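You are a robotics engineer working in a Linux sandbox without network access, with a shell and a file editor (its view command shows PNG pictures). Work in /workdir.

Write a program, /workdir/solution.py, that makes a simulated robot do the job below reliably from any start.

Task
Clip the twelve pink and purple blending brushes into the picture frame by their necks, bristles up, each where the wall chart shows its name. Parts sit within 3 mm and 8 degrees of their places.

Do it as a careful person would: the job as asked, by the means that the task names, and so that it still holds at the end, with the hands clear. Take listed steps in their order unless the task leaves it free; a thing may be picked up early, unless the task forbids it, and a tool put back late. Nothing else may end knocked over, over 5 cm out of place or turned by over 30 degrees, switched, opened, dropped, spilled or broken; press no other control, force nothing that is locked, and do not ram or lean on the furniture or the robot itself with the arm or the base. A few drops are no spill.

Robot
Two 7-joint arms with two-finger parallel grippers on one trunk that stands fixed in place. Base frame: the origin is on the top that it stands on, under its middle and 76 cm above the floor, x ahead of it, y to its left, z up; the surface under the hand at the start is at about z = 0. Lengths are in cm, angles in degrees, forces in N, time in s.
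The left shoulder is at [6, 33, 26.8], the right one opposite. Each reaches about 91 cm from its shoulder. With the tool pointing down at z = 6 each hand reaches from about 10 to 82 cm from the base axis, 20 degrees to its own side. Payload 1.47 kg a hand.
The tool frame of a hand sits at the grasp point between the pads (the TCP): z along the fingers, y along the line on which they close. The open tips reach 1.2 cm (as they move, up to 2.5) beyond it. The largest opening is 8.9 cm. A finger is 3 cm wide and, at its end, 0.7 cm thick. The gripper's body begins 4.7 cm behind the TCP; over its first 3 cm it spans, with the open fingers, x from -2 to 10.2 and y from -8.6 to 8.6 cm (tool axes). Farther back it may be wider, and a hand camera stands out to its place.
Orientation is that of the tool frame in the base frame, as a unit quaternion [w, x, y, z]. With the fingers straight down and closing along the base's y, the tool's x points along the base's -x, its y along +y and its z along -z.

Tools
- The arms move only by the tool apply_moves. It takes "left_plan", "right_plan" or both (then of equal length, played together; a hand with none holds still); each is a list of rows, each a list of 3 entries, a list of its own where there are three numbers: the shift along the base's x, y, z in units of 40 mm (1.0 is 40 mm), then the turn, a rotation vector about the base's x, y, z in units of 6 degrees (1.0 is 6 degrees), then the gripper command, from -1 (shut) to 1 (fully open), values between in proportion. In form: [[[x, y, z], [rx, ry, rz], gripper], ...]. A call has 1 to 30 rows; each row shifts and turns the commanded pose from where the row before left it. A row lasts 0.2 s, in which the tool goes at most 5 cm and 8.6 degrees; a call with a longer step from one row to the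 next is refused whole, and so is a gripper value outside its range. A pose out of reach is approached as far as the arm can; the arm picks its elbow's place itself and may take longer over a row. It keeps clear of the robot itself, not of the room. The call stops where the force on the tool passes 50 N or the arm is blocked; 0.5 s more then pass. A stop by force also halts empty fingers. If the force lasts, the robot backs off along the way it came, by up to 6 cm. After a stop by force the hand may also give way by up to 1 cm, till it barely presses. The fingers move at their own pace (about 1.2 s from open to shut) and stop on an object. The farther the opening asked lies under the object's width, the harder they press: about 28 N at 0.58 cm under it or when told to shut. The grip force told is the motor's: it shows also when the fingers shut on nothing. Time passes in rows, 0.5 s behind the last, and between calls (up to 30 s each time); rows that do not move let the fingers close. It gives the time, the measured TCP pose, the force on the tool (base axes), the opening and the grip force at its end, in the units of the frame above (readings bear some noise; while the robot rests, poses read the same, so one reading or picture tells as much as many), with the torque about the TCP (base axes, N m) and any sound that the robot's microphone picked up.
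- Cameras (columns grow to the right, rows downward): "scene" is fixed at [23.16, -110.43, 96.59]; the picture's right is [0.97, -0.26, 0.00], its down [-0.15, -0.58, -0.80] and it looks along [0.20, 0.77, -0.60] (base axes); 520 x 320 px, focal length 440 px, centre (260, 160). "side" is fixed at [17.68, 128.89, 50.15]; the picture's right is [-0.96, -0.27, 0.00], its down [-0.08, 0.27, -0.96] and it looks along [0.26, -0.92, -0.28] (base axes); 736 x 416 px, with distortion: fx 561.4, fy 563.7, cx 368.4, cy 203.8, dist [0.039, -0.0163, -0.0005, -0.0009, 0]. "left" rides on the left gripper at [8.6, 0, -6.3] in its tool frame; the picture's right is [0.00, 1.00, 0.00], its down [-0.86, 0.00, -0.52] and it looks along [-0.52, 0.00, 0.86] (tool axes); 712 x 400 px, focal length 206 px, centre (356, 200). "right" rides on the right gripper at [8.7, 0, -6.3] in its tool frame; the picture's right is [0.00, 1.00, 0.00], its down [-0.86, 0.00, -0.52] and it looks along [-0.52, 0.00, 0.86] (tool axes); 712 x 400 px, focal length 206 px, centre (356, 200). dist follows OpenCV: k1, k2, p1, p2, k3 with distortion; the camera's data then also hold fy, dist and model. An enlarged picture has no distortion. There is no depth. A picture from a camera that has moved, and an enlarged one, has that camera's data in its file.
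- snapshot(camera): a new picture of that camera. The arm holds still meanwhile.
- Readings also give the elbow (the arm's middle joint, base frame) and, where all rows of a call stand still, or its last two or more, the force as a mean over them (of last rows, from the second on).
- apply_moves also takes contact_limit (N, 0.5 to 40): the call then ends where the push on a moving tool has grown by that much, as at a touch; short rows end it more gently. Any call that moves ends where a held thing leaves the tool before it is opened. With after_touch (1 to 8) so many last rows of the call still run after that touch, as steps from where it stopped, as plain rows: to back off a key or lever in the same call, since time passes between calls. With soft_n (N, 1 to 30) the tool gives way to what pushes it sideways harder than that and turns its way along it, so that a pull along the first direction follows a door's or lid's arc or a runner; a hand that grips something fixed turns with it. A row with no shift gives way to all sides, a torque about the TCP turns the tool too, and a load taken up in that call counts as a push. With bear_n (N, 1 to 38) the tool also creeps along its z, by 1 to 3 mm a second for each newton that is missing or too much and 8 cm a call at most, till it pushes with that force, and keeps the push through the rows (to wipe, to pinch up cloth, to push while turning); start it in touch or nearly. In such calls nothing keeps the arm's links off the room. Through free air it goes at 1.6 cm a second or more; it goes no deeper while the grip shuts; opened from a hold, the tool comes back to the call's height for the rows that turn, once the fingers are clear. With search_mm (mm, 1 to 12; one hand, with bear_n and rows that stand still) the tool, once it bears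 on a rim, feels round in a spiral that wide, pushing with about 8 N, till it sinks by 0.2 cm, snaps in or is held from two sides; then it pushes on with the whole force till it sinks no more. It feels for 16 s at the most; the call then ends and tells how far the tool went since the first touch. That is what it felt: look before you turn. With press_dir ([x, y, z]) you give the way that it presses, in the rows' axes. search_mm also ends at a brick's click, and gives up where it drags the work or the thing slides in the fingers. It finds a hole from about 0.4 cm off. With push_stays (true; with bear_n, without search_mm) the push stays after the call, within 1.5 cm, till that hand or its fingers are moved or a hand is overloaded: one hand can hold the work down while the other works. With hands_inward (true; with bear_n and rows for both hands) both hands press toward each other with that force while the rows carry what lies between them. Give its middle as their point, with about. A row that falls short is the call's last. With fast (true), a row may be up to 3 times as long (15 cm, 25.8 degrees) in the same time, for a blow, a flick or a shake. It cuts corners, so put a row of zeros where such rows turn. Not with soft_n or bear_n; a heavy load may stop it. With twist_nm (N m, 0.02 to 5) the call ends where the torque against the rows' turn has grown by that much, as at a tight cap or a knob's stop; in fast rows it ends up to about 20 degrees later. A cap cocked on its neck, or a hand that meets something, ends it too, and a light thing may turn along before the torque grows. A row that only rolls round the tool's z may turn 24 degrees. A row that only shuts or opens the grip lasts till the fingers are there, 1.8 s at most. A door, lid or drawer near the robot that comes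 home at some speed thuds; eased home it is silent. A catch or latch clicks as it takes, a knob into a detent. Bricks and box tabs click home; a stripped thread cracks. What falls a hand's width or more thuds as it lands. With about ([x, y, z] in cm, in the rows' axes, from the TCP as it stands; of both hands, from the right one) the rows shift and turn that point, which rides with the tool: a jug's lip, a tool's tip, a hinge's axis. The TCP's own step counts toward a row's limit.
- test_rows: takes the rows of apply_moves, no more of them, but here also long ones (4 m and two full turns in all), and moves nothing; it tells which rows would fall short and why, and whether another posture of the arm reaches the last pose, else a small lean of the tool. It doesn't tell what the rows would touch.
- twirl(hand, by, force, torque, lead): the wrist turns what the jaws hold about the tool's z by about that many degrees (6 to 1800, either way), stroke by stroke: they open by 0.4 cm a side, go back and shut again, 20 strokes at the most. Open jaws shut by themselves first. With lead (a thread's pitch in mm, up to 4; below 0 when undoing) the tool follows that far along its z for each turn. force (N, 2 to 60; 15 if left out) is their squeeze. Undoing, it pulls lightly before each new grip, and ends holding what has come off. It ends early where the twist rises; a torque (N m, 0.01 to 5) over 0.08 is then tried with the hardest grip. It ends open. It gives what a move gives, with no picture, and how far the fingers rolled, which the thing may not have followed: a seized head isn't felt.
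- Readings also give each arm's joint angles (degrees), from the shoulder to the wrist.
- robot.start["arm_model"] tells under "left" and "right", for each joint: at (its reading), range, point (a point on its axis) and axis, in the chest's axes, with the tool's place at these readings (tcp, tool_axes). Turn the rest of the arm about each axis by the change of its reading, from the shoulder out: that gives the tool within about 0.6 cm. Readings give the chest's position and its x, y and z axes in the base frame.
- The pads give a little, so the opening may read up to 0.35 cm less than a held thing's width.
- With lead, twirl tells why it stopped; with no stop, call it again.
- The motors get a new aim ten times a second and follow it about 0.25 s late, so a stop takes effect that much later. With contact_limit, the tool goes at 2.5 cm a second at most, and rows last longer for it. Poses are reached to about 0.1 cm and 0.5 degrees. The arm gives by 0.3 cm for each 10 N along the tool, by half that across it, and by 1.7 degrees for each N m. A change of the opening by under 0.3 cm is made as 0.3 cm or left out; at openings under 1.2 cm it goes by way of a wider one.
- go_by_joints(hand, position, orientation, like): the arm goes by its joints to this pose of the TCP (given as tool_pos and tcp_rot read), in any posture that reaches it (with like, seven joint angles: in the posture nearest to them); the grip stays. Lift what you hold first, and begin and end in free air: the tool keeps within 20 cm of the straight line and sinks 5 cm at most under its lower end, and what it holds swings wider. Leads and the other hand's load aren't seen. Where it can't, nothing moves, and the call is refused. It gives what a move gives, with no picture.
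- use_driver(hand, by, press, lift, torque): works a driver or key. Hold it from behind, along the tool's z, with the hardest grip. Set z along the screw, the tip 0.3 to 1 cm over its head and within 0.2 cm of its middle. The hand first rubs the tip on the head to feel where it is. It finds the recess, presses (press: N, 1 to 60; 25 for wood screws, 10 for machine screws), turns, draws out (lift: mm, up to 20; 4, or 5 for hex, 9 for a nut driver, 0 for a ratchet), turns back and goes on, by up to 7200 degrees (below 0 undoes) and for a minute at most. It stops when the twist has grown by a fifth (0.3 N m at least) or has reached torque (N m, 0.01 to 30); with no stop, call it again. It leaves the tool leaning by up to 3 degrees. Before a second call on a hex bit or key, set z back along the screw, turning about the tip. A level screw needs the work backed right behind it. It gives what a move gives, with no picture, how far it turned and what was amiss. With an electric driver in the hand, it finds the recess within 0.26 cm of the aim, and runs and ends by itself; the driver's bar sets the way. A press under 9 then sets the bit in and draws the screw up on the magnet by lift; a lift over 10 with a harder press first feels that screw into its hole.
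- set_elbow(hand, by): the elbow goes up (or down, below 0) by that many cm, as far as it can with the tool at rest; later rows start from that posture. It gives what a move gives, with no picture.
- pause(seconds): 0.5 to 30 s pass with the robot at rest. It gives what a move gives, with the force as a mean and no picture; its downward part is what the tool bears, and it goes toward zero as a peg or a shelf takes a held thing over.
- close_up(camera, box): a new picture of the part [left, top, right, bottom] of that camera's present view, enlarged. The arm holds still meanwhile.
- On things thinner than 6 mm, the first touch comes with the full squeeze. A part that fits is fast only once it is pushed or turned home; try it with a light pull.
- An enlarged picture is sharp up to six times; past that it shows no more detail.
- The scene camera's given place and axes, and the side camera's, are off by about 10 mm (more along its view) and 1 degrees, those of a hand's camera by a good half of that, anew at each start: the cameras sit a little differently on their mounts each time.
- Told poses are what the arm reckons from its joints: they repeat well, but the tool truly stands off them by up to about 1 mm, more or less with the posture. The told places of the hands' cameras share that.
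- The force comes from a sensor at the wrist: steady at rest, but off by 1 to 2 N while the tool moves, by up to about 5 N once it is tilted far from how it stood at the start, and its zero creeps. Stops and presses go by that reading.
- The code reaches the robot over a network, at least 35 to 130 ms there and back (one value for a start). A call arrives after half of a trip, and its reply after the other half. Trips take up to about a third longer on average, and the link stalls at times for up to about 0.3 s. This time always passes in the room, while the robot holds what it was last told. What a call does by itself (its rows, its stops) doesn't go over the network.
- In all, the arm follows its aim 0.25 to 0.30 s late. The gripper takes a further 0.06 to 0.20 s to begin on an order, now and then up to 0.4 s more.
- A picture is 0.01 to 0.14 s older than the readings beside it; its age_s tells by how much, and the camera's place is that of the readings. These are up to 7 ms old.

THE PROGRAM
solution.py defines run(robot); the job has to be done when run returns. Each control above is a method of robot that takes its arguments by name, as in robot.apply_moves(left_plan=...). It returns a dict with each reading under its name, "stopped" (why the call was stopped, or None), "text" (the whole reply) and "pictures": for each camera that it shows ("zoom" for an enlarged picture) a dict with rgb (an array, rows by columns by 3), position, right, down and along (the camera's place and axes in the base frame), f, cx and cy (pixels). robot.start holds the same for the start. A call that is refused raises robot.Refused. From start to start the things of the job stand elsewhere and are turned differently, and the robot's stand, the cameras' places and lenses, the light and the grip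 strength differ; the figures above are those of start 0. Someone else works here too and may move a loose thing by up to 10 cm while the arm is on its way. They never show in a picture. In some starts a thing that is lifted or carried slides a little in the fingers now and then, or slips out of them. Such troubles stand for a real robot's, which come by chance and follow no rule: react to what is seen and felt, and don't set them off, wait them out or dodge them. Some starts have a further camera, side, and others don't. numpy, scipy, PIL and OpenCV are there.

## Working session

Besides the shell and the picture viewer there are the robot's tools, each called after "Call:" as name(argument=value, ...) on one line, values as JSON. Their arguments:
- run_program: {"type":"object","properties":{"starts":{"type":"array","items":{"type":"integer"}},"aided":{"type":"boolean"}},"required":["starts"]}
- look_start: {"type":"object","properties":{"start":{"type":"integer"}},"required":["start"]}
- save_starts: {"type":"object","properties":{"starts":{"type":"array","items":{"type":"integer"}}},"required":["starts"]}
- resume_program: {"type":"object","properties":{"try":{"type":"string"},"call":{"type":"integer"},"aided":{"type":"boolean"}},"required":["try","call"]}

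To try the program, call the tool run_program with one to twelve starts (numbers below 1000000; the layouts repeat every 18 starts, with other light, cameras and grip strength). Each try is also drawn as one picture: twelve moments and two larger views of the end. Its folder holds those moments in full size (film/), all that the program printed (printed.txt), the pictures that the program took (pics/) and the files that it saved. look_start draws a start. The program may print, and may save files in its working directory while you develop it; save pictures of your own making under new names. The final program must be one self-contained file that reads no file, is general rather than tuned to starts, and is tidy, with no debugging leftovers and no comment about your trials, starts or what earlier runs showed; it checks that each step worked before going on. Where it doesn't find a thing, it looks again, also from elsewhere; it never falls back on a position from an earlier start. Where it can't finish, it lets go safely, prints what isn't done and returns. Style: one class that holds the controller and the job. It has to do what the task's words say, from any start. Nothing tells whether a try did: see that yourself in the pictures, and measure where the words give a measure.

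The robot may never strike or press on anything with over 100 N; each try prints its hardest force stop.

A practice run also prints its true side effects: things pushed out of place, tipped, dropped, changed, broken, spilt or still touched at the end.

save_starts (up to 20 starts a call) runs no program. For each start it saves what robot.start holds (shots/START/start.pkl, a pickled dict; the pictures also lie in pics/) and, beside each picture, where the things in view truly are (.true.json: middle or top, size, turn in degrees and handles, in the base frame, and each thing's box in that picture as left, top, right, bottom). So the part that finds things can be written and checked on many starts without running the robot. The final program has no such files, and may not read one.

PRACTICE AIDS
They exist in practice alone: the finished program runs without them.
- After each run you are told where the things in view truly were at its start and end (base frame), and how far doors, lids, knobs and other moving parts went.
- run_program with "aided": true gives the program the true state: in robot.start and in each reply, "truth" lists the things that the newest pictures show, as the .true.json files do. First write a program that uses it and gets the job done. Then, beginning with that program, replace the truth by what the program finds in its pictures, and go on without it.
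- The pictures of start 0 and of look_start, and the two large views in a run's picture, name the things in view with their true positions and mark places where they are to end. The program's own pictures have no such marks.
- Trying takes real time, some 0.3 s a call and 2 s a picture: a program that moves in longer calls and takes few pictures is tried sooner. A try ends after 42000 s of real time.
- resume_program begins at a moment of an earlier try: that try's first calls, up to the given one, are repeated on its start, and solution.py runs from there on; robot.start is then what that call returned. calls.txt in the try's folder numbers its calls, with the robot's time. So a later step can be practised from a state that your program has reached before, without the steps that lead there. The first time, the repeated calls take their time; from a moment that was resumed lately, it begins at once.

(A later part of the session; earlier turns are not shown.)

```bash
cd /workdir; cat src/1_head.py src/2_control.py
```

```text
"""Clips twelve labelled blending brushes into a picture frame, in the order of the wall chart.

Lengths are in cm and angles in degrees. A pose is [x, y, z, yaw, pitch, roll]. A brush's own x runs
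along its middle line toward its head, its z the way of its bristles. A clip's own y runs from its
mouth to its back. A tool with no pitch or roll points straight down, with its camera behind it.
"""
from itertools import product
from types import SimpleNamespace

import cv2
import numpy as np
from scipy.interpolate import PchipInterpolator
from scipy.optimize import least_squares, linear_sum_assignment
from scipy.spatial.transform import Rotation

SIDE = {'left': 1, 'right': -1}
OTHER = {'left': 'right', 'right': 'left'}
DOWN = np.diag([-1.0, 1.0, -1.0])
WIDE_OPEN = 8.88
FINGER_TIP = 2.5          # how far nearly shut fingers reach past the TCP
FINGER_THICKNESS = 0.75
TIP_HEIGHT = 0.14         # height of the fingertips above what a brush lies on when it is taken
OVER_RIM = 1.15           # how much higher they stay on an upright head, so that they clear the frame's rim
PICTURE = np.array([712, 400])
CAMERA_PLACE = np.array([8.65, 0, -6.3])
CAMERA_AXES = np.array([[0, 1, 0], [-0.856, 0, -0.517], [-0.517, 0, 0.856]]).T
CRUISE = 12.0             # heights of the TCP for an empty hand, for carrying and for a change of posture
CARRY = 8.8
HIGH = 21.0
SPAN = 62.0               # how far from its shoulder a hand works with ease
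MEETING = (42.0, 20.0)    # how far ahead and how high the hands meet to pass a brush
VIEWING = (5.5, 3.5)      # how far the tool is drawn back and shifted from a grasp to see a brush steeply
LETTER = 16               # height in pixels at which lettering is compared

# Sections of handle and neck: place along the brush, half width, half thickness, height of the middle.
HANDLE = np.array([
    [-7.46, 0.00, 0.00, 0.10], [-7.38, 0.29, 0.13, 0.09], [-7.14, 0.47, 0.24, 0.07], [-6.48, 0.70, 0.38, 0.03],
    [-5.44, 0.87, 0.53, 0.01], [-4.19, 0.95, 0.59, 0.00], [-2.94, 0.92, 0.58, 0.00], [-1.94, 0.79, 0.50, 0.00],
    [-0.94, 0.61, 0.40, 0.00], [0.06, 0.44, 0.31, 0.00], [1.26, 0.33, 0.25, 0.00], [2.46, 0.28, 0.24, 0.00],
    [3.60, 0.30, 0.25, 0.00]])
# Sections of the head: height, half length, half width.
HEAD = np.array([
    [-0.58, 0.00, 0.00], [-0.53, 0.85, 0.55], [-0.32, 1.48, 0.92], [-0.02, 1.73, 1.13], [0.19, 1.84, 1.17],
    [0.42, 1.79, 1.15], [0.65, 1.68, 1.12], [1.26, 1.72, 1.18], [1.62, 1.42, 0.98], [1.86, 0.00, 0.00]])
HEAD_MIDDLE = 5.62
BRUSH_AXIS = 0.58         # height of a lying brush's middle line
NECK = 3.13               # the place along the brush that sits in the clip
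GRIP = -3.7               # the place along the brush where it is held for clipping

LEVEL = np.array([1, 1, 0, 10, 0, 0])     # how far a fit may move a brush whose height and tilt are known
FREE = np.array([1, 1, 1, 10, 10, 20])    # and one that may lie in any way

# Grasps: the place along the brush, and the yaw and pitch of the tool against it.
CLIPPING_GRASPS = [(GRIP, 180, 0), (GRIP - 0.5, 180, 0), (GRIP + 0.4, 180, 0)]
NUDGING_GRASPS = [(-1.5, 180, 0), (HEAD_MIDDLE, 0, 0)]
OTHER_GRASPS = list(product([1.0, 1.8, 0.0, -1.5, -4.4, -6.0, HEAD_MIDDLE], [180, 0], [0, 20, -20, 35, 50]))

# Poses of the left hand for calibrating its camera, mirrored for the right one: x, y, z, yaw, pitch.
SURVEY = [(32, 28, 22, 180, 31), (30, 28, 20, 180, 0), (28, 26, 16, 180, -25), (28, 26, 12, 180, 15),
          (32, 28, 16, 110, 0), (36, 26, 18, -105, 10)]

FRAME_INSIDE = (30.6, 25.0)
BACKING = 0.9             # height of the frame's backing
RIM = 2.0                 # height of the frame's rim
RIM_WIDTH = 6.5
# The line of a clip's tongue from its lip to its back: place across the clip, height above the backing.
TONGUE = np.array([[-0.88, 0.79], [-0.7, 0.69], [-0.45, 0.74], [-0.1, 0.86], [0.45, 0.9], [0.62, 0.87]])
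MOUTH = -1.65             # where the neck comes down, across from the middle of a clip's plate
UNDER_LIP = -0.95         # where it has passed the tip of the lip
SEAT = 0.17               # where the neck sits in the clip
ON_TONGUE = 0.64          # how much higher the neck lies on top of the tongue than under it
HOLD_DOWN = 18            # newtons with which the frame is held
CAUGHT = 2.2              # newtons of weight that are more than a brush and less than a side of the frame


def require(condition, trouble):
    if not condition:
        raise RuntimeError(trouble)


def without(things, *these):
    return [thing for thing in things if not any(thing is this for this in these)]


def wrap(angle):
    return (angle + 180) % 360 - 180


def difference(pose, other):
    return np.r_[pose[:3] - other[:3], wrap(pose[3:] - other[3:])]


def same_place(pose, other):
    return (np.abs(difference(pose, other)[[0, 1, 3]]) < [0.8, 0.8, 6]).all()


def turn(angles):
    return Rotation.from_euler('ZYX', angles, degrees=True).as_matrix()


def pose_of(position, matrix):
    return np.r_[position, Rotation.from_matrix(matrix).as_euler('ZYX', degrees=True)]


def to_base(pose, points):
    return np.asarray(points, float) @ turn(pose[3:]).T + pose[:3]


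def to_local(pose, points):
    return (np.asarray(points, float) - pose[:3]) @ turn(pose[3:])


def compose(pose, relative):
    """The pose that `relative`, given in the axes of `pose`, has in the base frame."""
    return pose_of(to_base(pose, relative[:3]), turn(pose[3:]) @ turn(relative[3:]))


def invert(pose):
    return pose_of(to_local(pose, [0, 0, 0]), turn(pose[3:]).T)


def about(pivot, angles):
    """The change of a pose that turns it about one of its own points."""
    return np.r_[pivot - turn(angles) @ pivot, angles]


def unrolled(pose):
    return np.r_[pose[:5], 0]


def varied(pose, along, across, up, yaw, pitch):
    """A pose under all combinations of these shifts and turns."""
    changes = np.array(list(product(along, across, up, yaw, pitch, [0])), float)
    return np.c_[to_base(unrolled(pose), changes[:, :3]), pose[3:] + changes[:, 3:]]


def raised(pose, height):
    return np.r_[pose[:2], height, pose[3:]]


def backed(tool, distance, ahead=0.0):
    """A tool's pose drawn back along its fingers, and shifted away from its camera's side."""
    return np.r_[to_base(tool, [ahead, 0, distance]), tool[3:]]


def grid(xs, ys, z):
    """Points of a level plane, with rows along x and columns along y."""
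    return np.stack(np.broadcast_arrays(np.asarray(xs, float)[:, None], np.asarray(ys, float)[None], z), -1)


def corners(xs, ys, zs):
    return np.array(list(product(xs, ys, zs)), float)


def unit(vectors):
    return vectors / np.maximum(np.linalg.norm(vectors, axis=-1, keepdims=True), 1e-9)


def half_width(along):
    head = 1.17 * np.sqrt(np.maximum(1 - ((along - HEAD_MIDDLE) / 1.85) ** 2, 0))
    return np.maximum(np.interp(along, HANDLE[:, 0], HANDLE[:, 1], 0, 0), head)


def rim_height(points):
    """The height of the frame above its backing at these points, which are given in its axes."""
    out = (np.abs(points[..., :2]) - np.array(FRAME_INSIDE) / 2).max(-1)
    return np.interp(out, [-0.05, 0, 1.75], [0, 0.28, RIM - BACKING])


def around(pose, length=7.9, width=1.6):
    """The corners of a box that holds a brush at this pose."""
    return to_base(pose, corners([-length, length], [-width, width], [-0.6, 1.9]))


def off_line(pose, points):
    """How far points are from the middle line of a brush at this pose, as seen from above."""
    x, y, _ = np.moveaxis(to_local(np.r_[pose[:4], 0, 0], points), -1, 0)
    return np.hypot(np.maximum(np.abs(x) - 6.5, 0), y)


def loose_brush(pose, quality, colour, tumbled=False):
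    """What is known of a brush: how it lies, how well it is seen, how its label reads, and which grasps failed."""
    return SimpleNamespace(pose=pose, quality=quality, colour=colour, tumbled=tumbled, reading=None, failed=[])


def brush_surface():
    """Points, normals and edges of a mesh of the brush in its own axes."""
    ring = np.linspace(0, 2 * np.pi, 32, endpoint=False)
    cos, sin = np.cos(ring), np.sin(ring)
    a = PchipInterpolator(np.arange(len(HANDLE)), HANDLE)(np.linspace(0.1, len(HANDLE) - 1, 60)).T[..., None]
    b = PchipInterpolator(np.arange(len(HEAD)), HEAD)(np.linspace(0.1, len(HEAD) - 1.1, 19)).T[..., None]
    parts = [np.stack(np.broadcast_arrays(a[0], a[1] * cos, a[3] + a[2] * sin), -1),
             np.stack(np.broadcast_arrays(HEAD_MIDDLE + b[1] * cos, b[2] * sin, b[0]), -1)]
    points = np.vstack(parts)
    normals = np.vstack([np.cross(np.roll(p, -1, 1) - np.roll(p, 1, 1), np.gradient(p, axis=0)) for p in parts])
    index = np.arange(points.size // 3).reshape(-1, len(ring))
    rings = np.delete(index[:-1], len(parts[0]) - 1, 0).ravel()
    edges = np.r_[np.c_[index.ravel(), np.roll(index, -1, 1).ravel()], np.c_[rings, rings + len(ring)]]
    return points.reshape(-1, 3), unit(normals).reshape(-1, 3), edges


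def clip_edges():
    """Points on the edges of a clip's tongue and plate in its own axes, and the directions of these edges."""
    arc, across = np.radians(np.linspace(15, 165, 9)), np.linspace(*TONGUE[[0, -1], 0], 16)
    lines = [np.c_[0.32 * np.cos(arc), TONGUE[0] + np.sin(arc)[:, None] * [-0.2, 0.19]],
             np.linspace([-0.27, 0.87, 0.63], [0.27, 0.87, 0.63], 6)]
    for side in (1, -1):
        lines += [np.c_[np.full(16, 0.32 * side), across, np.interp(across, *TONGUE.T)],
                  np.linspace([1.2 * side, -0.65, 0.18], [1.2 * side, 0.65, 0.18], 12)]
        lines += [np.linspace([0.5 * side, y, 0.18], [1.08 * side, y, 0.18], 5) for y in (-0.77, 0.77)]
    return np.vstack(lines), unit(np.vstack([np.gradient(line, axis=0) for line in lines]))


def frame_edge(depths):
    """Points at these distances outside the frame's inner edge, in its axes: one row for each distance."""
    share = np.linspace(-1, 1, 100)
    edge = np.r_[share + 1j, share - 1j, 1j * share + 1, 1j * share - 1]
    edge = edge.real * FRAME_INSIDE[0] / 2 + 1j * edge.imag * FRAME_INSIDE[1] / 2
    ring = edge + np.array(depths)[:, None] * np.repeat([1j, -1j, 1, -1], 100)
    return np.dstack([ring.real, ring.imag, np.zeros(ring.shape)])


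SURFACE, NORMALS, EDGES = brush_surface()
CLIP_POINTS, CLIP_DIRECTIONS = clip_edges()
CELL = 0.2                # the map of the table: its step and its points
TABLE = grid(np.arange(5, 80, CELL), np.arange(-65, 65, CELL), 1.2)


class BrushRack:
    """The controller of both arms and the job that they do."""

    def __init__(self, robot):
        self.robot = robot
        self.now = dict(robot.start)
        self.grip = {hand: WIDE_OPEN for hand in SIDE}
        self.mount = {hand: np.zeros(6) for hand in SIDE}
        self.unloaded = {hand: 0.0 for hand in SIDE}      # the upward force that each hand reads when empty
        self.names = []           # the name that the chart shows for each clip
        self.frame = None         # pose of the frame's inside
        self.clips = []           # poses of the clips in the frame's axes, in the chart's order
        self.free = None          # map of the distance to the nearest thing on the table
        self.brushes = []         # the brushes that lie loose
        self.legible = 1.0        # the likeness to a name that a label has when it gives that name
        self.clipped = set()      # the clips whose brushes sit in them
        self.last_seen = []       # the brush for each clip as it was last seen or held
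        self.carried = None       # the brush in hand
        self.holder = None        # the hand that holds the frame down, and the row that it holds it for

    # ---------------------------------------------------------------- moving

    def call(self, name, **arguments):
        """Calls one of the robot's tools, keeps the readings, and makes sure that a carried brush is still there."""
        reply = getattr(self.robot, name)(**arguments)
        self.now.update(reply)
        brush = self.carried
        if brush:
            brush.pose = compose(self.pose(brush.hand), brush.held)
            if 'left the tool' in str(reply['stopped']) or self.now[brush.hand + '_opening'] < 0.25:
                self.carried = None
                raise RuntimeError('the brush slipped out of the fingers')
        return reply

    def pose(self, hand):
        w, x, y, z = self.now[hand + '_tcp_rot']
        return pose_of(self.now[hand + '_tool_pos'], Rotation.from_quat([x, y, z, w]).as_matrix() @ DOWN)

    def row(self, hand, shift=(0, 0, 0), spin=(0, 0, 0)):
        return [[float(v) / 4 for v in shift], [float(v) / 6 for v in spin], 2 * self.grip[hand] / WIDE_OPEN - 1]

    def rows(self, hand, poses, stride, swing):
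        """Rows that lead through these poses in steps of at most `stride` cm and `swing` degrees."""
        rows, here = [], self.pose(hand)
        for goal in poses:
            change = difference(goal, here)
            count = int(np.ceil(max(np.linalg.norm(change[:3]) / stride, np.abs(change[3:]).sum() / swing) - 0.01))
            for _ in range(count):
                after = here + change / count
                spin = Rotation.from_matrix(turn(after[3:]) @ turn(here[3:]).T).as_rotvec(degrees=True)
                rows.append(self.row(hand, after[:3] - here[:3], spin))
                here = after
        return rows or [self.row(hand)]

    def move(self, hand, *poses, stride=4.0, **options):
        """Goes through these poses. False if the hand was stopped or fell short."""
        rows = self.rows(hand, poses, stride, 8.0)
        for first in range(0, len(rows), 30):
            if self.call('apply_moves', **{hand + '_plan': rows[first:first + 30]}, **options)['stopped']:
                return False
        miss = np.abs(difference(poses[-1], self.pose(hand)))
        return miss[:3].max() < 0.6 and miss[3:].max() < 3

    def reaches(self, hand, *poses):
        return 'fall short' not in self.robot.test_rows(**{hand + '_plan': self.rows(hand, poses, 25, 45)})['text']

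    def set_grip(self, hand, opening):
        self.grip[hand] = float(np.clip(opening, 0, WIDE_OPEN))
        self.call('apply_moves', **{hand + '_plan': [self.row(hand)]})
        return self.now[hand + '_opening']

    def rise(self, hand, height):
        """Goes up to a height; near its shoulder the hand may have to move ahead for that."""
        for ahead in (0, 0, 3, 6):
            pose = self.pose(hand)
            if pose[2] < height - 1.4:
                self.move(hand, raised(pose, height) + [ahead, 0, 0, 0, 0, 0], stride=2.5)
        return self.pose(hand)[2] > height - 1.4

    def shoulder(self, hand):
        return np.array(self.robot.start['arm_model'][hand]['point'][0][:2])

    def bearing(self, hand, place):
        x, y = place[:2] - self.shoulder(hand)
        return np.degrees(np.arctan2(y, x))

    def joint_sense(self, hand):
        return np.sign(self.robot.start['arm_model'][hand]['axis'][0][2])

    def route(self, hand, goal, height):
        """Poses that lead up to `height`, across and down to the goal, turning the way that the wrist allows."""
        start, end = (raised(pose, max(pose[2], height)) for pose in (self.pose(hand), goal))
        change, sense = difference(end, start), self.joint_sense(hand)
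        wrist = self.now[hand + '_joint angles'][6] + sense * (
            self.bearing(hand, end) - self.bearing(hand, start) - change[3])
        if abs(wrist) > 185:
            change[3] += 360 * sense * np.sign(wrist)
        across = np.array([start, start + change / 2, end])
        if abs(change[3]) > 60:       # a wide turn needs room between the hand and its shoulder
            out = across[:, :2] - self.shoulder(hand)
            across[:, :2] += unit(out) * np.maximum(27 - np.linalg.norm(out, axis=1, keepdims=True), 0)
        return [start, *across, end, goal]

    def raise_elbow(self, hand, height):
        """Brings up an elbow that has swung to the side. Close to its shoulder the hand has to move out for that."""
        for distance in (0, 32):
            pose = self.pose(hand)
            if abs(self.now[hand + '_joint angles'][4]) > 40 and (np.abs(pose[4:]) < [40, 5]).all():
                above, out = raised(pose, max(pose[2], height)), pose[:2] - self.shoulder(hand)
                if np.linalg.norm(out) < distance:
                    self.move(hand, above, np.r_[self.shoulder(hand) + distance * unit(out), above[2:]])
                self.attempt('Raising the elbow', self.call, 'set_elbow', hand=hand, by=20)

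    def travel(self, hand, goal, height=CRUISE):
        """Goes to a pose over the top of what lies on the table, if need be in another posture of the arm."""
        self.raise_elbow(hand, height)
        route = self.route(hand, goal, height)
        if self.reaches(hand, *route):
            return self.move(hand, *route)
        bearing, sense = self.bearing(hand, goal), self.joint_sense(hand)
        upright = [sense * bearing, -10, 0, 130, 0, 60, np.clip(wrap(sense * (bearing - goal[3]) - 180), -170, 170)]
        x, y, z, w = Rotation.from_matrix(turn(goal[3:]) @ DOWN).as_quat().tolist()
        try:
            self.rise(hand, HIGH)
            self.call('go_by_joints', hand=hand, position=raised(goal, max(goal[2], HIGH))[:3].tolist(),
                      orientation=[w, x, y, z], like=[float(angle) for angle in upright])
        except self.robot.Refused:
            return False
        return self.reaches(hand, goal) and self.move(hand, goal)

    def park(self, hand):
        """Takes an empty hand out of the other's way."""
        self.release_frame(hand)
        place = np.r_[self.shoulder(hand) + [27, 14 * SIDE[hand]], HIGH]
        if np.linalg.norm(self.pose(hand)[:3] - place) > 2:
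            self.travel(hand, np.r_[place, self.bearing(hand, place) + 180, 0, 0])

    def make_room(self, hand, place):
        """Frees this hand for work at a place, and takes the other one away if it is near."""
        self.release_frame(hand)
        other = OTHER[hand]
        if SIDE[other] * (self.pose(other)[1] - place[1]) < (22 if self.holder else 30):
            self.park(other)

    def go_above(self, hand, place, height):
        """Brings a hand's camera to about this far above a place. False if it can't get there."""
        self.make_room(hand, place)
        self.grip[hand] = WIDE_OPEN
        bearing, distance = self.bearing(hand, place), np.linalg.norm(place[:2] - self.shoulder(hand))
        reach = np.clip(distance, 31, 62)
        angles = [bearing + 180, 15 - np.degrees(np.arctan2(reach - distance, height)), 0]
        camera = np.r_[self.shoulder(hand), height] + turn([bearing, 0, 0]) @ [reach, 0, 0]
        return self.travel(hand, np.r_[camera - turn(angles) @ DOWN @ CAMERA_PLACE, angles])

    def look_at(self, hand, place, height):
        return self.snapshot(hand) if self.go_above(hand, place, height) else None
```

```bash
cd /workdir; cat src/3_vision.py
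```

```text
    # ---------------------------------------------------------------- pictures

    def view_of(self, hand, picture):
        """A picture with its camera's data and the state of its hand."""
        view = SimpleNamespace(
            rgb=np.ascontiguousarray(picture['rgb']), f=picture['f'], centre=np.array([picture['cx'], picture['cy']]),
            position=np.array(picture['position']), axes=np.c_[picture['right'], picture['down'], picture['along']],
            tool=self.pose(hand), opening=self.now[hand + '_opening'], edges=None)
        return self.correct(view, self.mount[hand])

    @staticmethod
    def correct(view, mount):
        """Allows for how the camera sits on its mount."""
        view.position = view.position + view.axes @ mount[:3]
        view.axes = view.axes @ Rotation.from_rotvec(mount[3:], degrees=True).as_matrix()
        return view

    def snapshot(self, hand):
        return self.view_of(hand, self.call('snapshot', camera=hand)['pictures'][hand])

    def close_up(self, hand, points):
        """An enlarged picture that takes in these points."""
        tool = self.pose(hand)
        camera = SimpleNamespace(position=to_base(tool, DOWN @ CAMERA_PLACE), axes=turn(tool[3:]) @ DOWN @ CAMERA_AXES,
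                                 f=206, centre=PICTURE / 2)
        pixels = self.project(self.correct(camera, self.mount[hand]), points)
        low = np.clip(pixels.min(0) - 3, 0, PICTURE - 40)
        high = np.clip(pixels.max(0) + 3, low + 40, PICTURE)
        box = [int(value) for value in np.r_[low, high]]
        return self.view_of(hand, self.call('close_up', camera=hand, box=box)['pictures']['zoom'])

    @staticmethod
    def project(view, points):
        local = (points - view.position) @ view.axes
        return view.centre + view.f * local[..., :2] / np.maximum(local[..., 2:], 0.01)

    @staticmethod
    def pick(image, pixels):
        pixels = pixels.astype(np.float32)
        return cv2.remap(image, pixels[..., 0], pixels[..., 1], cv2.INTER_LINEAR, borderMode=cv2.BORDER_REPLICATE)

    def sample(self, view, points):
        """The colours that a view shows at a two-dimensional array of points."""
        return self.pick(view.rgb.astype(np.float32), self.project(view, points))

    def visible(self, view, points, margin=0.0):
        """Which points lie within the picture and not behind the gripper."""
        pixels = self.project(view, points)
        inside = ((pixels > 2) & (pixels < np.array(view.rgb.shape[1::-1]) - 3)).all(-1)
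        eye = to_local(view.tool, view.position)
        ray = to_local(view.tool, points) - eye
        ahead = np.maximum(ray[..., 0], 1e-3)
        near = (-1.5 - eye[0]) / ahead
        height, across = eye[2] + near * ray[..., 2], np.abs(eye[1] + near * ray[..., 1])
        tip = np.interp(view.opening, [2.5, 5, WIDE_OPEN], [FINGER_TIP, 2.25, 1.2]) + margin
        far = np.minimum(np.minimum((1.5 - eye[0]) / ahead, (eye[2] + tip) / np.maximum(-ray[..., 2], 1e-3)), 1)
        between = np.abs(eye[1] + far * ray[..., 1]) < view.opening / 2 - margin
        beside = across > view.opening / 2 + 1.3 + 1.2 * (height + tip) + margin
        return inside & ((near > 1) | (height < -tip) | ((between | beside) & (height < 3.2)))

    @staticmethod
    def tints(image, blur):
        """Logarithms of the colours, with hue weighed above brightness so that shadows count for little."""
        logs = np.log(cv2.GaussianBlur(image.astype(np.float32), (0, 0), blur) + 12)
        grey = logs.mean(-1, keepdims=True)
        return 0.58 * grey + 1.6 * (logs - grey)

    def edge_field(self, image, blur, faint):
        """Thin edges as complex numbers of up to unit size, whose angle is twice that of their normal."""
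        tints = self.tints(image, blur)
        field = (((cv2.Sobel(tints, -1, 1, 0) + 1j * cv2.Sobel(tints, -1, 0, 1)) / 8) ** 2).sum(-1)
        size, angle = np.abs(field).astype(np.float32), np.angle(field) / 2
        pixels = np.dstack(np.indices(size.shape)[::-1])
        step = np.dstack([np.cos(angle), np.sin(angle)])
        crest = (size >= self.pick(size, pixels + step)) & (size >= self.pick(size, pixels - step))
        field = crest * field / (size + faint ** 2)
        return np.dstack([field.real, field.imag]).astype(np.float32)

    # ---------------------------------------------------------------- camera mounts

    def features(self, view):
        """Keypoints of the table in a view: their places, their rays in the camera's axes, their descriptors."""
        height, scale = view.position[2] - 1, 9
        span = np.arange(-1.5 * height, 1.5 * height, 1 / scale)
        points = grid(view.position[0] + span, view.position[1] + span, 1.0)
        mask = self.visible(view, points, 0.5) & (np.linalg.norm(points - view.position, axis=-1) < 1.9 * height)
        grey = self.sample(view, points).mean(-1).astype(np.uint8)
        sift = cv2.SIFT_create(1200, contrastThreshold=0.02, enable_precise_upscale=True)
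        keys, descriptors = sift.detectAndCompute(grey, mask.astype(np.uint8))
        if len(keys) < 2:
            return None
        places = points[0, 0] + np.array([[key.pt[1], key.pt[0], 0] for key in keys]) / scale
        return places, unit((places - view.position) @ view.axes), descriptors

    def solve_mount(self, views):
        """The shift and turn of the camera that make the rays of matching keypoints meet; None if too few do."""
        features = [self.features(view) for view in views]
        pairs = []
        for i, j in product(range(len(views)), repeat=2):
            if j < i and features[i] and features[j] and np.linalg.norm(views[i].position - views[j].position) > 3:
                (places, rays, a), (others, other_rays, b) = features[i], features[j]
                unlike = (a ** 2).sum(1)[:, None] + (b ** 2).sum(1) - 2 * a @ b.T
                unlike[np.linalg.norm(places[:, None] - others, axis=-1) > 5] = 1e6
                best, (first, second) = unlike.argmin(1), np.sort(unlike, 1)[:, :2].T
                mutual = unlike.argmin(0)[best] == np.arange(len(best))
                pairs += [(i, j, rays[k], other_rays[best[k]])
                          for k in np.flatnonzero(mutual & (first < 0.56 * second) & (first < 260 ** 2))]
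        if len(pairs) < 100:
            return None
        i, j, rays, other_rays = map(np.array, zip(*pairs))
        axes, positions = np.array([view.axes for view in views]), np.array([view.position for view in views])

        def misses(mount):
            turned = axes @ Rotation.from_rotvec(mount[3:], degrees=True).as_matrix()
            places = positions + axes @ mount[:3]
            a, b = np.einsum('nij,nj->ni', turned[i], rays), np.einsum('nij,nj->ni', turned[j], other_rays)
            base = places[j] - places[i]
            spread = np.sqrt((np.cross(a, base) ** 2 + np.cross(b, base) ** 2).sum(1))
            return np.r_[206 * (np.cross(a, b) * base).sum(1) / spread, 0.5 * mount]

        mount = np.zeros(6)
        for pixels in (3, 1, 0.4):
            mount = least_squares(misses, mount, loss='cauchy', f_scale=pixels).x
        return mount if (np.abs(misses(mount)) < 1).sum() > max(100, len(pairs) / 2) else None

    # ---------------------------------------------------------------- finding brushes

    def outline(self, view, pose):
        """Points and normals, in the brush's axes, of the outline that a brush at this pose shows."""
        eye = to_local(pose, view.position)
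        facing = ((SURFACE - eye) * NORMALS).sum(1)
        a, b = EDGES[facing[EDGES[:, 0]] * facing[EDGES[:, 1]] < 0].T
        share = (facing[a] / (facing[a] - facing[b]))[:, None]
        points = SURFACE[a] + share * (SURFACE[b] - SURFACE[a])
        normals = NORMALS[a] + share * (NORMALS[b] - NORMALS[a])
        line = points[:, None] + unit(eye - points)[:, None] * np.arange(-2.4, 2.5, 0.4)[:, None]
        inside = (np.hypot((line[..., 0] - HEAD_MIDDLE) / 1.62, line[..., 1] / 1.04) < 1) & (
            np.abs(line[..., 2] - 0.72) < 0.75)
        keep = np.flatnonzero(~inside.any(1) & self.visible(view, to_base(pose, points), 0.04))
        keep = keep[np.unique(np.round(points[keep] / 0.16), axis=0, return_index=True)[1]]
        return points[keep], normals[keep]

    def edge_support(self, view, poses, points, normals, coarse):
        """For each of these poses, how well each outline point lies on an edge that runs its way."""
        if view.edges is None:
            scale = view.f / np.linalg.norm(poses[0, :3] - view.position)
            field = self.edge_field(view.rgb, max(0.9, 0.04 * scale), 0.3 / max(scale, 10))
            view.edges = [cv2.GaussianBlur(field, (0, 0), blur) * blur * 2.5
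                          for blur in (max(0.9, 0.05 * scale), max(1.1, 0.11 * scale))]
        turns = turn(poses[:, 3:]).transpose(0, 2, 1)
        found = self.pick(view.edges[coarse], self.project(view, points @ turns + poses[:, None, :3]))
        x, y = np.moveaxis(unit((normals @ turns @ view.axes)[..., :2]), -1, 0)
        return np.clip(found[..., 0] * (x * x - y * y) + found[..., 1] * 2 * x * y, -0.3, 1)

    def scan(self, views, pose, poses, ends=0.0, head=1.0):
        """Of these poses, which are much like `pose`, the one that the views support best, and that support.

        ends is the added weight of edges across the brush, and head the weight of its head.
        """
        score = np.zeros(len(poses))
        for view in views:
            points, normals = self.outline(view, pose)
            if len(points) > 80:
                weights = (1 + ends * np.abs(normals[:, 0])) * np.where(points[:, 0] > 3.5, head, 1)
                score += self.edge_support(view, poses, points, normals, True) @ weights / weights.sum()
        return poses[score.argmax()], score.max()

    def fit(self, views, pose, freedom):
        """Draws a brush's outline onto the edges in the views. Gives the pose and the share of it on edges.

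        freedom tells how far the pose may plausibly move: along, across, up, and in yaw, pitch and roll.
        """
        views = [view for view in views if len(self.outline(view, pose)[0]) > 80]
        tints = [self.tints(view.rgb, max(0.8, 0.025 * view.f / np.linalg.norm(pose[:3] - view.position)))
                 for view in views]
        if not views:
            return pose, 0.0
        moved, steps = np.zeros(6), np.linspace(-1, 1, 21)
        tuft = 0.4 if freedom[5] else 0.01       # tufts differ in size, so they count only for the roll
        for reach in (0.3, 0.22, 0.16, 0.12, 0.12):
            rows, offsets, weights = [], [], []
            for view, image in zip(views, tints):
                points, normals = self.outline(view, pose)
                if len(points) < 20:
                    return pose, 0.0
                line = to_base(pose, points[:, None] + normals[:, None] * (reach * steps)[:, None])
                shades = self.pick(image, self.project(view, line))
                slope = np.gradient(shades, axis=1) * 10 / reach
                strength = np.linalg.norm(slope, axis=-1)
                crest = (strength > np.roll(strength, 1, 1)) & (strength >= np.roll(strength, -1, 1))
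                inner = shades[:, np.maximum(np.arange(len(steps)) - round(0.7 / reach), 0)]
                on_label = (np.ptp(inner, axis=-1) < 0.5) & (inner.mean(-1) < shades.mean(-1).max(1)[:, None] - 0.25)
                unlikely = (on_label | (slope @ [0.5, -1, 0.5] > 0.2 * strength)) & (points[:, :1] < 3.7)
                merit = crest * strength / (strength + 1) * np.exp(-1.5 * steps ** 2) * (np.abs(steps) < 1)
                merit *= np.where(unlikely, 0.1, 1)
                points, normals = np.array([points, normals]) @ turn([0, 0, pose[5]]).T
                rows.append(np.c_[normals, np.radians(np.cross(points, normals)[:, ::-1])])
                offsets.append(reach * steps[merit.argmax(1)])
                weights.append(np.minimum(merit.max(1), 0.4) * np.where(points[:, 0] > 3.65, tuft, 1))
            rows, offsets, weights = np.vstack(rows), np.concatenate(offsets), np.concatenate(weights)
            change, stiffness = np.zeros(6), (0.1 / np.maximum(freedom, 1e-4)) ** 2
            for _ in range(4):
                weighted = rows.T * weights / (1 + ((offsets - rows @ change) / (0.35 * reach)) ** 2)
                change = np.linalg.solve(weighted @ rows + np.diag(stiffness), weighted @ offsets - stiffness * moved)
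            pose, moved = np.r_[to_base(unrolled(pose), change[:3]), pose[3:] + change[3:]], moved + change
        return pose, np.mean([self.quality(view, pose) for view in views])

    def quality(self, view, pose):
        """How well a brush at this pose lies on a view's edges, where its worst parts count most."""
        points, normals = self.outline(view, pose)
        if len(points) < 20:
            return 0.0
        support = self.edge_support(view, pose[None], points, normals, False)[0]
        left = np.cross(to_local(pose, view.position) - points, normals)[:, 0] > 0
        part = np.digitize(points[:, 0], [-6.7, -1, 3.65]) * 2 + (left & (points[:, 0] > -6.7))
        shares = np.array([support[part == k].mean() for k in range(8) if (part == k).sum() > 3])
        return float(np.exp(np.log(np.maximum(shares, 0.03)).mean()) * min(len(shares) / 6, 1))

    def fit_level(self, view, pose, reach=0.9):
        """Refines the place and yaw of a brush that may lie up to `reach` farther along."""
        poses = varied(pose, np.arange(-reach, reach + 0.1, 0.15), np.arange(-0.36, 0.4, 0.12), [0], range(-3, 4), [0])
        return self.fit([view], self.scan([view], pose, poses, ends=1.5)[0], LEVEL)

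    def colour(self, view, pose):
        """The colour of a brush's neck, as logarithms against what lies around it."""
        pose = unrolled(pose)
        neck = self.sample(view, to_base(pose, grid(np.linspace(-0.5, 2, 12), [-0.12, 0, 0.12], 0.0)))
        near = self.sample(view, to_base(pose, grid(np.arange(-12, 12.5), np.arange(-8, 8.5), 0.0))).reshape(-1, 3)
        low, high = np.percentile(near.sum(1), [55, 90])
        white = np.median(near[(near.sum(1) >= low) & (near.sum(1) <= high)], 0)
        return np.log(np.median(neck, (0, 1)) / white + 0.05)

    def handles_in(self, view, middle, radius, widths):
        """Level poses at which a view shows the outline of a coloured handle near `middle`, the clearest first.

        widths gives the handle's half width at each of its sections.
        """
        scale = 5
        span = np.arange(-radius - 8, radius + 8, 0.5 / scale)
        points = grid(middle[0] + span, middle[1] + span, 1.0)
        field = self.edge_field(self.sample(view, points), 1.0, 0.03) * self.visible(view, points, 0.2)[..., None]
        field = cv2.GaussianBlur(field, (0, 0), 1.1)[::2, ::2] * 2.76
        along = np.r_[np.arange(-7.4, -6.9, 0.1), np.arange(-6.8, 3.5, 0.2)]
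        width = np.interp(along, HANDLE[:, 0], widths)
        slope = np.gradient(width, along)
        edge, normals = np.r_[width + 1j * along, -width + 1j * along], np.r_[1 - 1j * slope, -1 - 1j * slope]
        weights = np.where(edge.imag > -0.5, 1.5, 1.0)
        best, heading = np.zeros(field.shape[:2], np.float32), np.zeros(field.shape[:2])
        for yaw in range(0, 360, 3):
            spin = np.exp(-1j * np.radians(yaw))
            cells = np.round(edge * spin * scale) + 8 * scale * (1 + 1j)
            kernel = np.zeros((16 * scale + 1,) * 2, np.complex64)
            np.add.at(kernel, (cells.imag.astype(int), cells.real.astype(int)),
                      (normals * spin / np.abs(normals)) ** 2 * weights / weights.sum())
            score = sum(cv2.filter2D(field[..., k], -1, part, borderType=cv2.BORDER_CONSTANT)
                        for k, part in enumerate((kernel.real, kernel.imag)))
            heading[score > best] = yaw
            best = np.maximum(best, score)
        peaks = np.argwhere((best == cv2.dilate(best, np.ones((5, 5), np.uint8))) & (best > 0.3))
        poses = []
        for i, j in sorted(peaks, key=lambda peak: -best[tuple(peak)])[:120]:
            place = points[2 * i, 2 * j]
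            pose = np.r_[self.on_ray(view, place, self.floor_at(place) + BRUSH_AXIS), heading[i, j], 0, 0]
            if np.abs(pose[:2] - middle[:2]).max() < radius and self.is_coloured(self.colour(view, pose)):
                poses.append(pose)
        return poses

    @staticmethod
    def on_ray(view, point, height):
        """The point at this height that a view shows in the same place as `point`."""
        return view.position + (point - view.position) * (view.position[2] - height) / (view.position - point)[2]

    def distinct(self, brushes):
        """Of brushes that can't both be there, keeps the one that is seen better."""
        brushes = sorted(brushes, key=lambda brush: -brush.quality)
        return [b for k, b in enumerate(brushes) if not any(self.overlap(b.pose, a.pose) for a in brushes[:k])]

    def brushes_in(self, view, middle, radius):
        """The pink and purple brushes that a view shows lying flat within a square about `middle`."""
        found = []
        for pose in self.handles_in(view, middle, radius, HANDLE[:, 1]):
            if not any(brush.quality > 0.5 and self.overlap(pose, brush.pose) for brush in found):
                pose, quality = self.fit_level(view, pose)
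                colour = self.colour(view, pose)
                if quality > 0.3 and self.is_coloured(colour):
                    found.append(loose_brush(pose, quality, colour))
        return self.distinct(found)

    def find_height(self, views, view, pose):
        """Of the heights and slopes at which a handle looks like this in one view, the best in all, and its support."""
        ends, poses = to_base(pose, [[-5, 0, 0], [2, 0, 0]]), []
        for heights in product(np.arange(0.5, 4.6, 0.25), repeat=2):
            tail, neck = (self.on_ray(view, end, height) for end, height in zip(ends, heights))
            x, y, z = way = unit(neck - tail)
            poses.append(np.r_[(tail + neck) / 2 + 1.5 * way, np.degrees([np.arctan2(y, x), -np.arcsin(z)]), 45])
        return self.scan(views, np.r_[pose[:5], 45], np.array(poses), head=0.01)

    def tumbled_in(self, views, middle, radius):
        """The pink and purple brushes that views from several sides show near `middle`, however they lie."""
        rough = [self.find_height(views, view, pose) for view in views
                 for pose in self.handles_in(view, middle, radius, HANDLE[:, 1:3].mean(1))[:30]]
        found = []
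        for pose, _ in sorted(rough, key=lambda option: -option[1])[:40]:
            if any(brush.quality > 0.45 and self.overlap(pose, brush.pose) for brush in found):
                continue
            rolled = [np.r_[pose[:5], roll] for roll in range(-150, 181, 30)]
            steps = np.array([-1, 0, 1])
            rolled = sorted((self.scan(views, start, varied(start, np.arange(-1.2, 1.3, 0.2), 0.15 * steps, 0.25 * steps,
                                                            2 * steps, 3 * steps)) for start in rolled),
                            key=lambda option: -option[1])
            pose, quality = max((self.fit(views, start, FREE) for start, _ in rolled[:4]), key=lambda fit: fit[1])
            colour = np.median([self.colour(view, pose) for view in views], 0)
            if quality > 0.33 and self.is_coloured(colour):
                found.append(loose_brush(np.r_[pose[:3], wrap(pose[3:])], quality, colour, True))
        return self.distinct(found)

    @staticmethod
    def is_coloured(colour):
        """Tells a brush's neck from the black frame, the labels and shadows."""
        return colour.max() > -0.25 or np.ptp(colour) > 0.4

    @staticmethod
    def overlap(pose, other):
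        """Whether two poses would put brushes largely in the same room."""
        x, y, z = to_local(unrolled(other), to_base(pose, corners(np.linspace(-7, 7, 15), [0], [0]))).T
        return (np.hypot(y, z) < np.where(np.abs(x) < 7.45, half_width(x) + 0.45, 0)).mean() > 0.35
```

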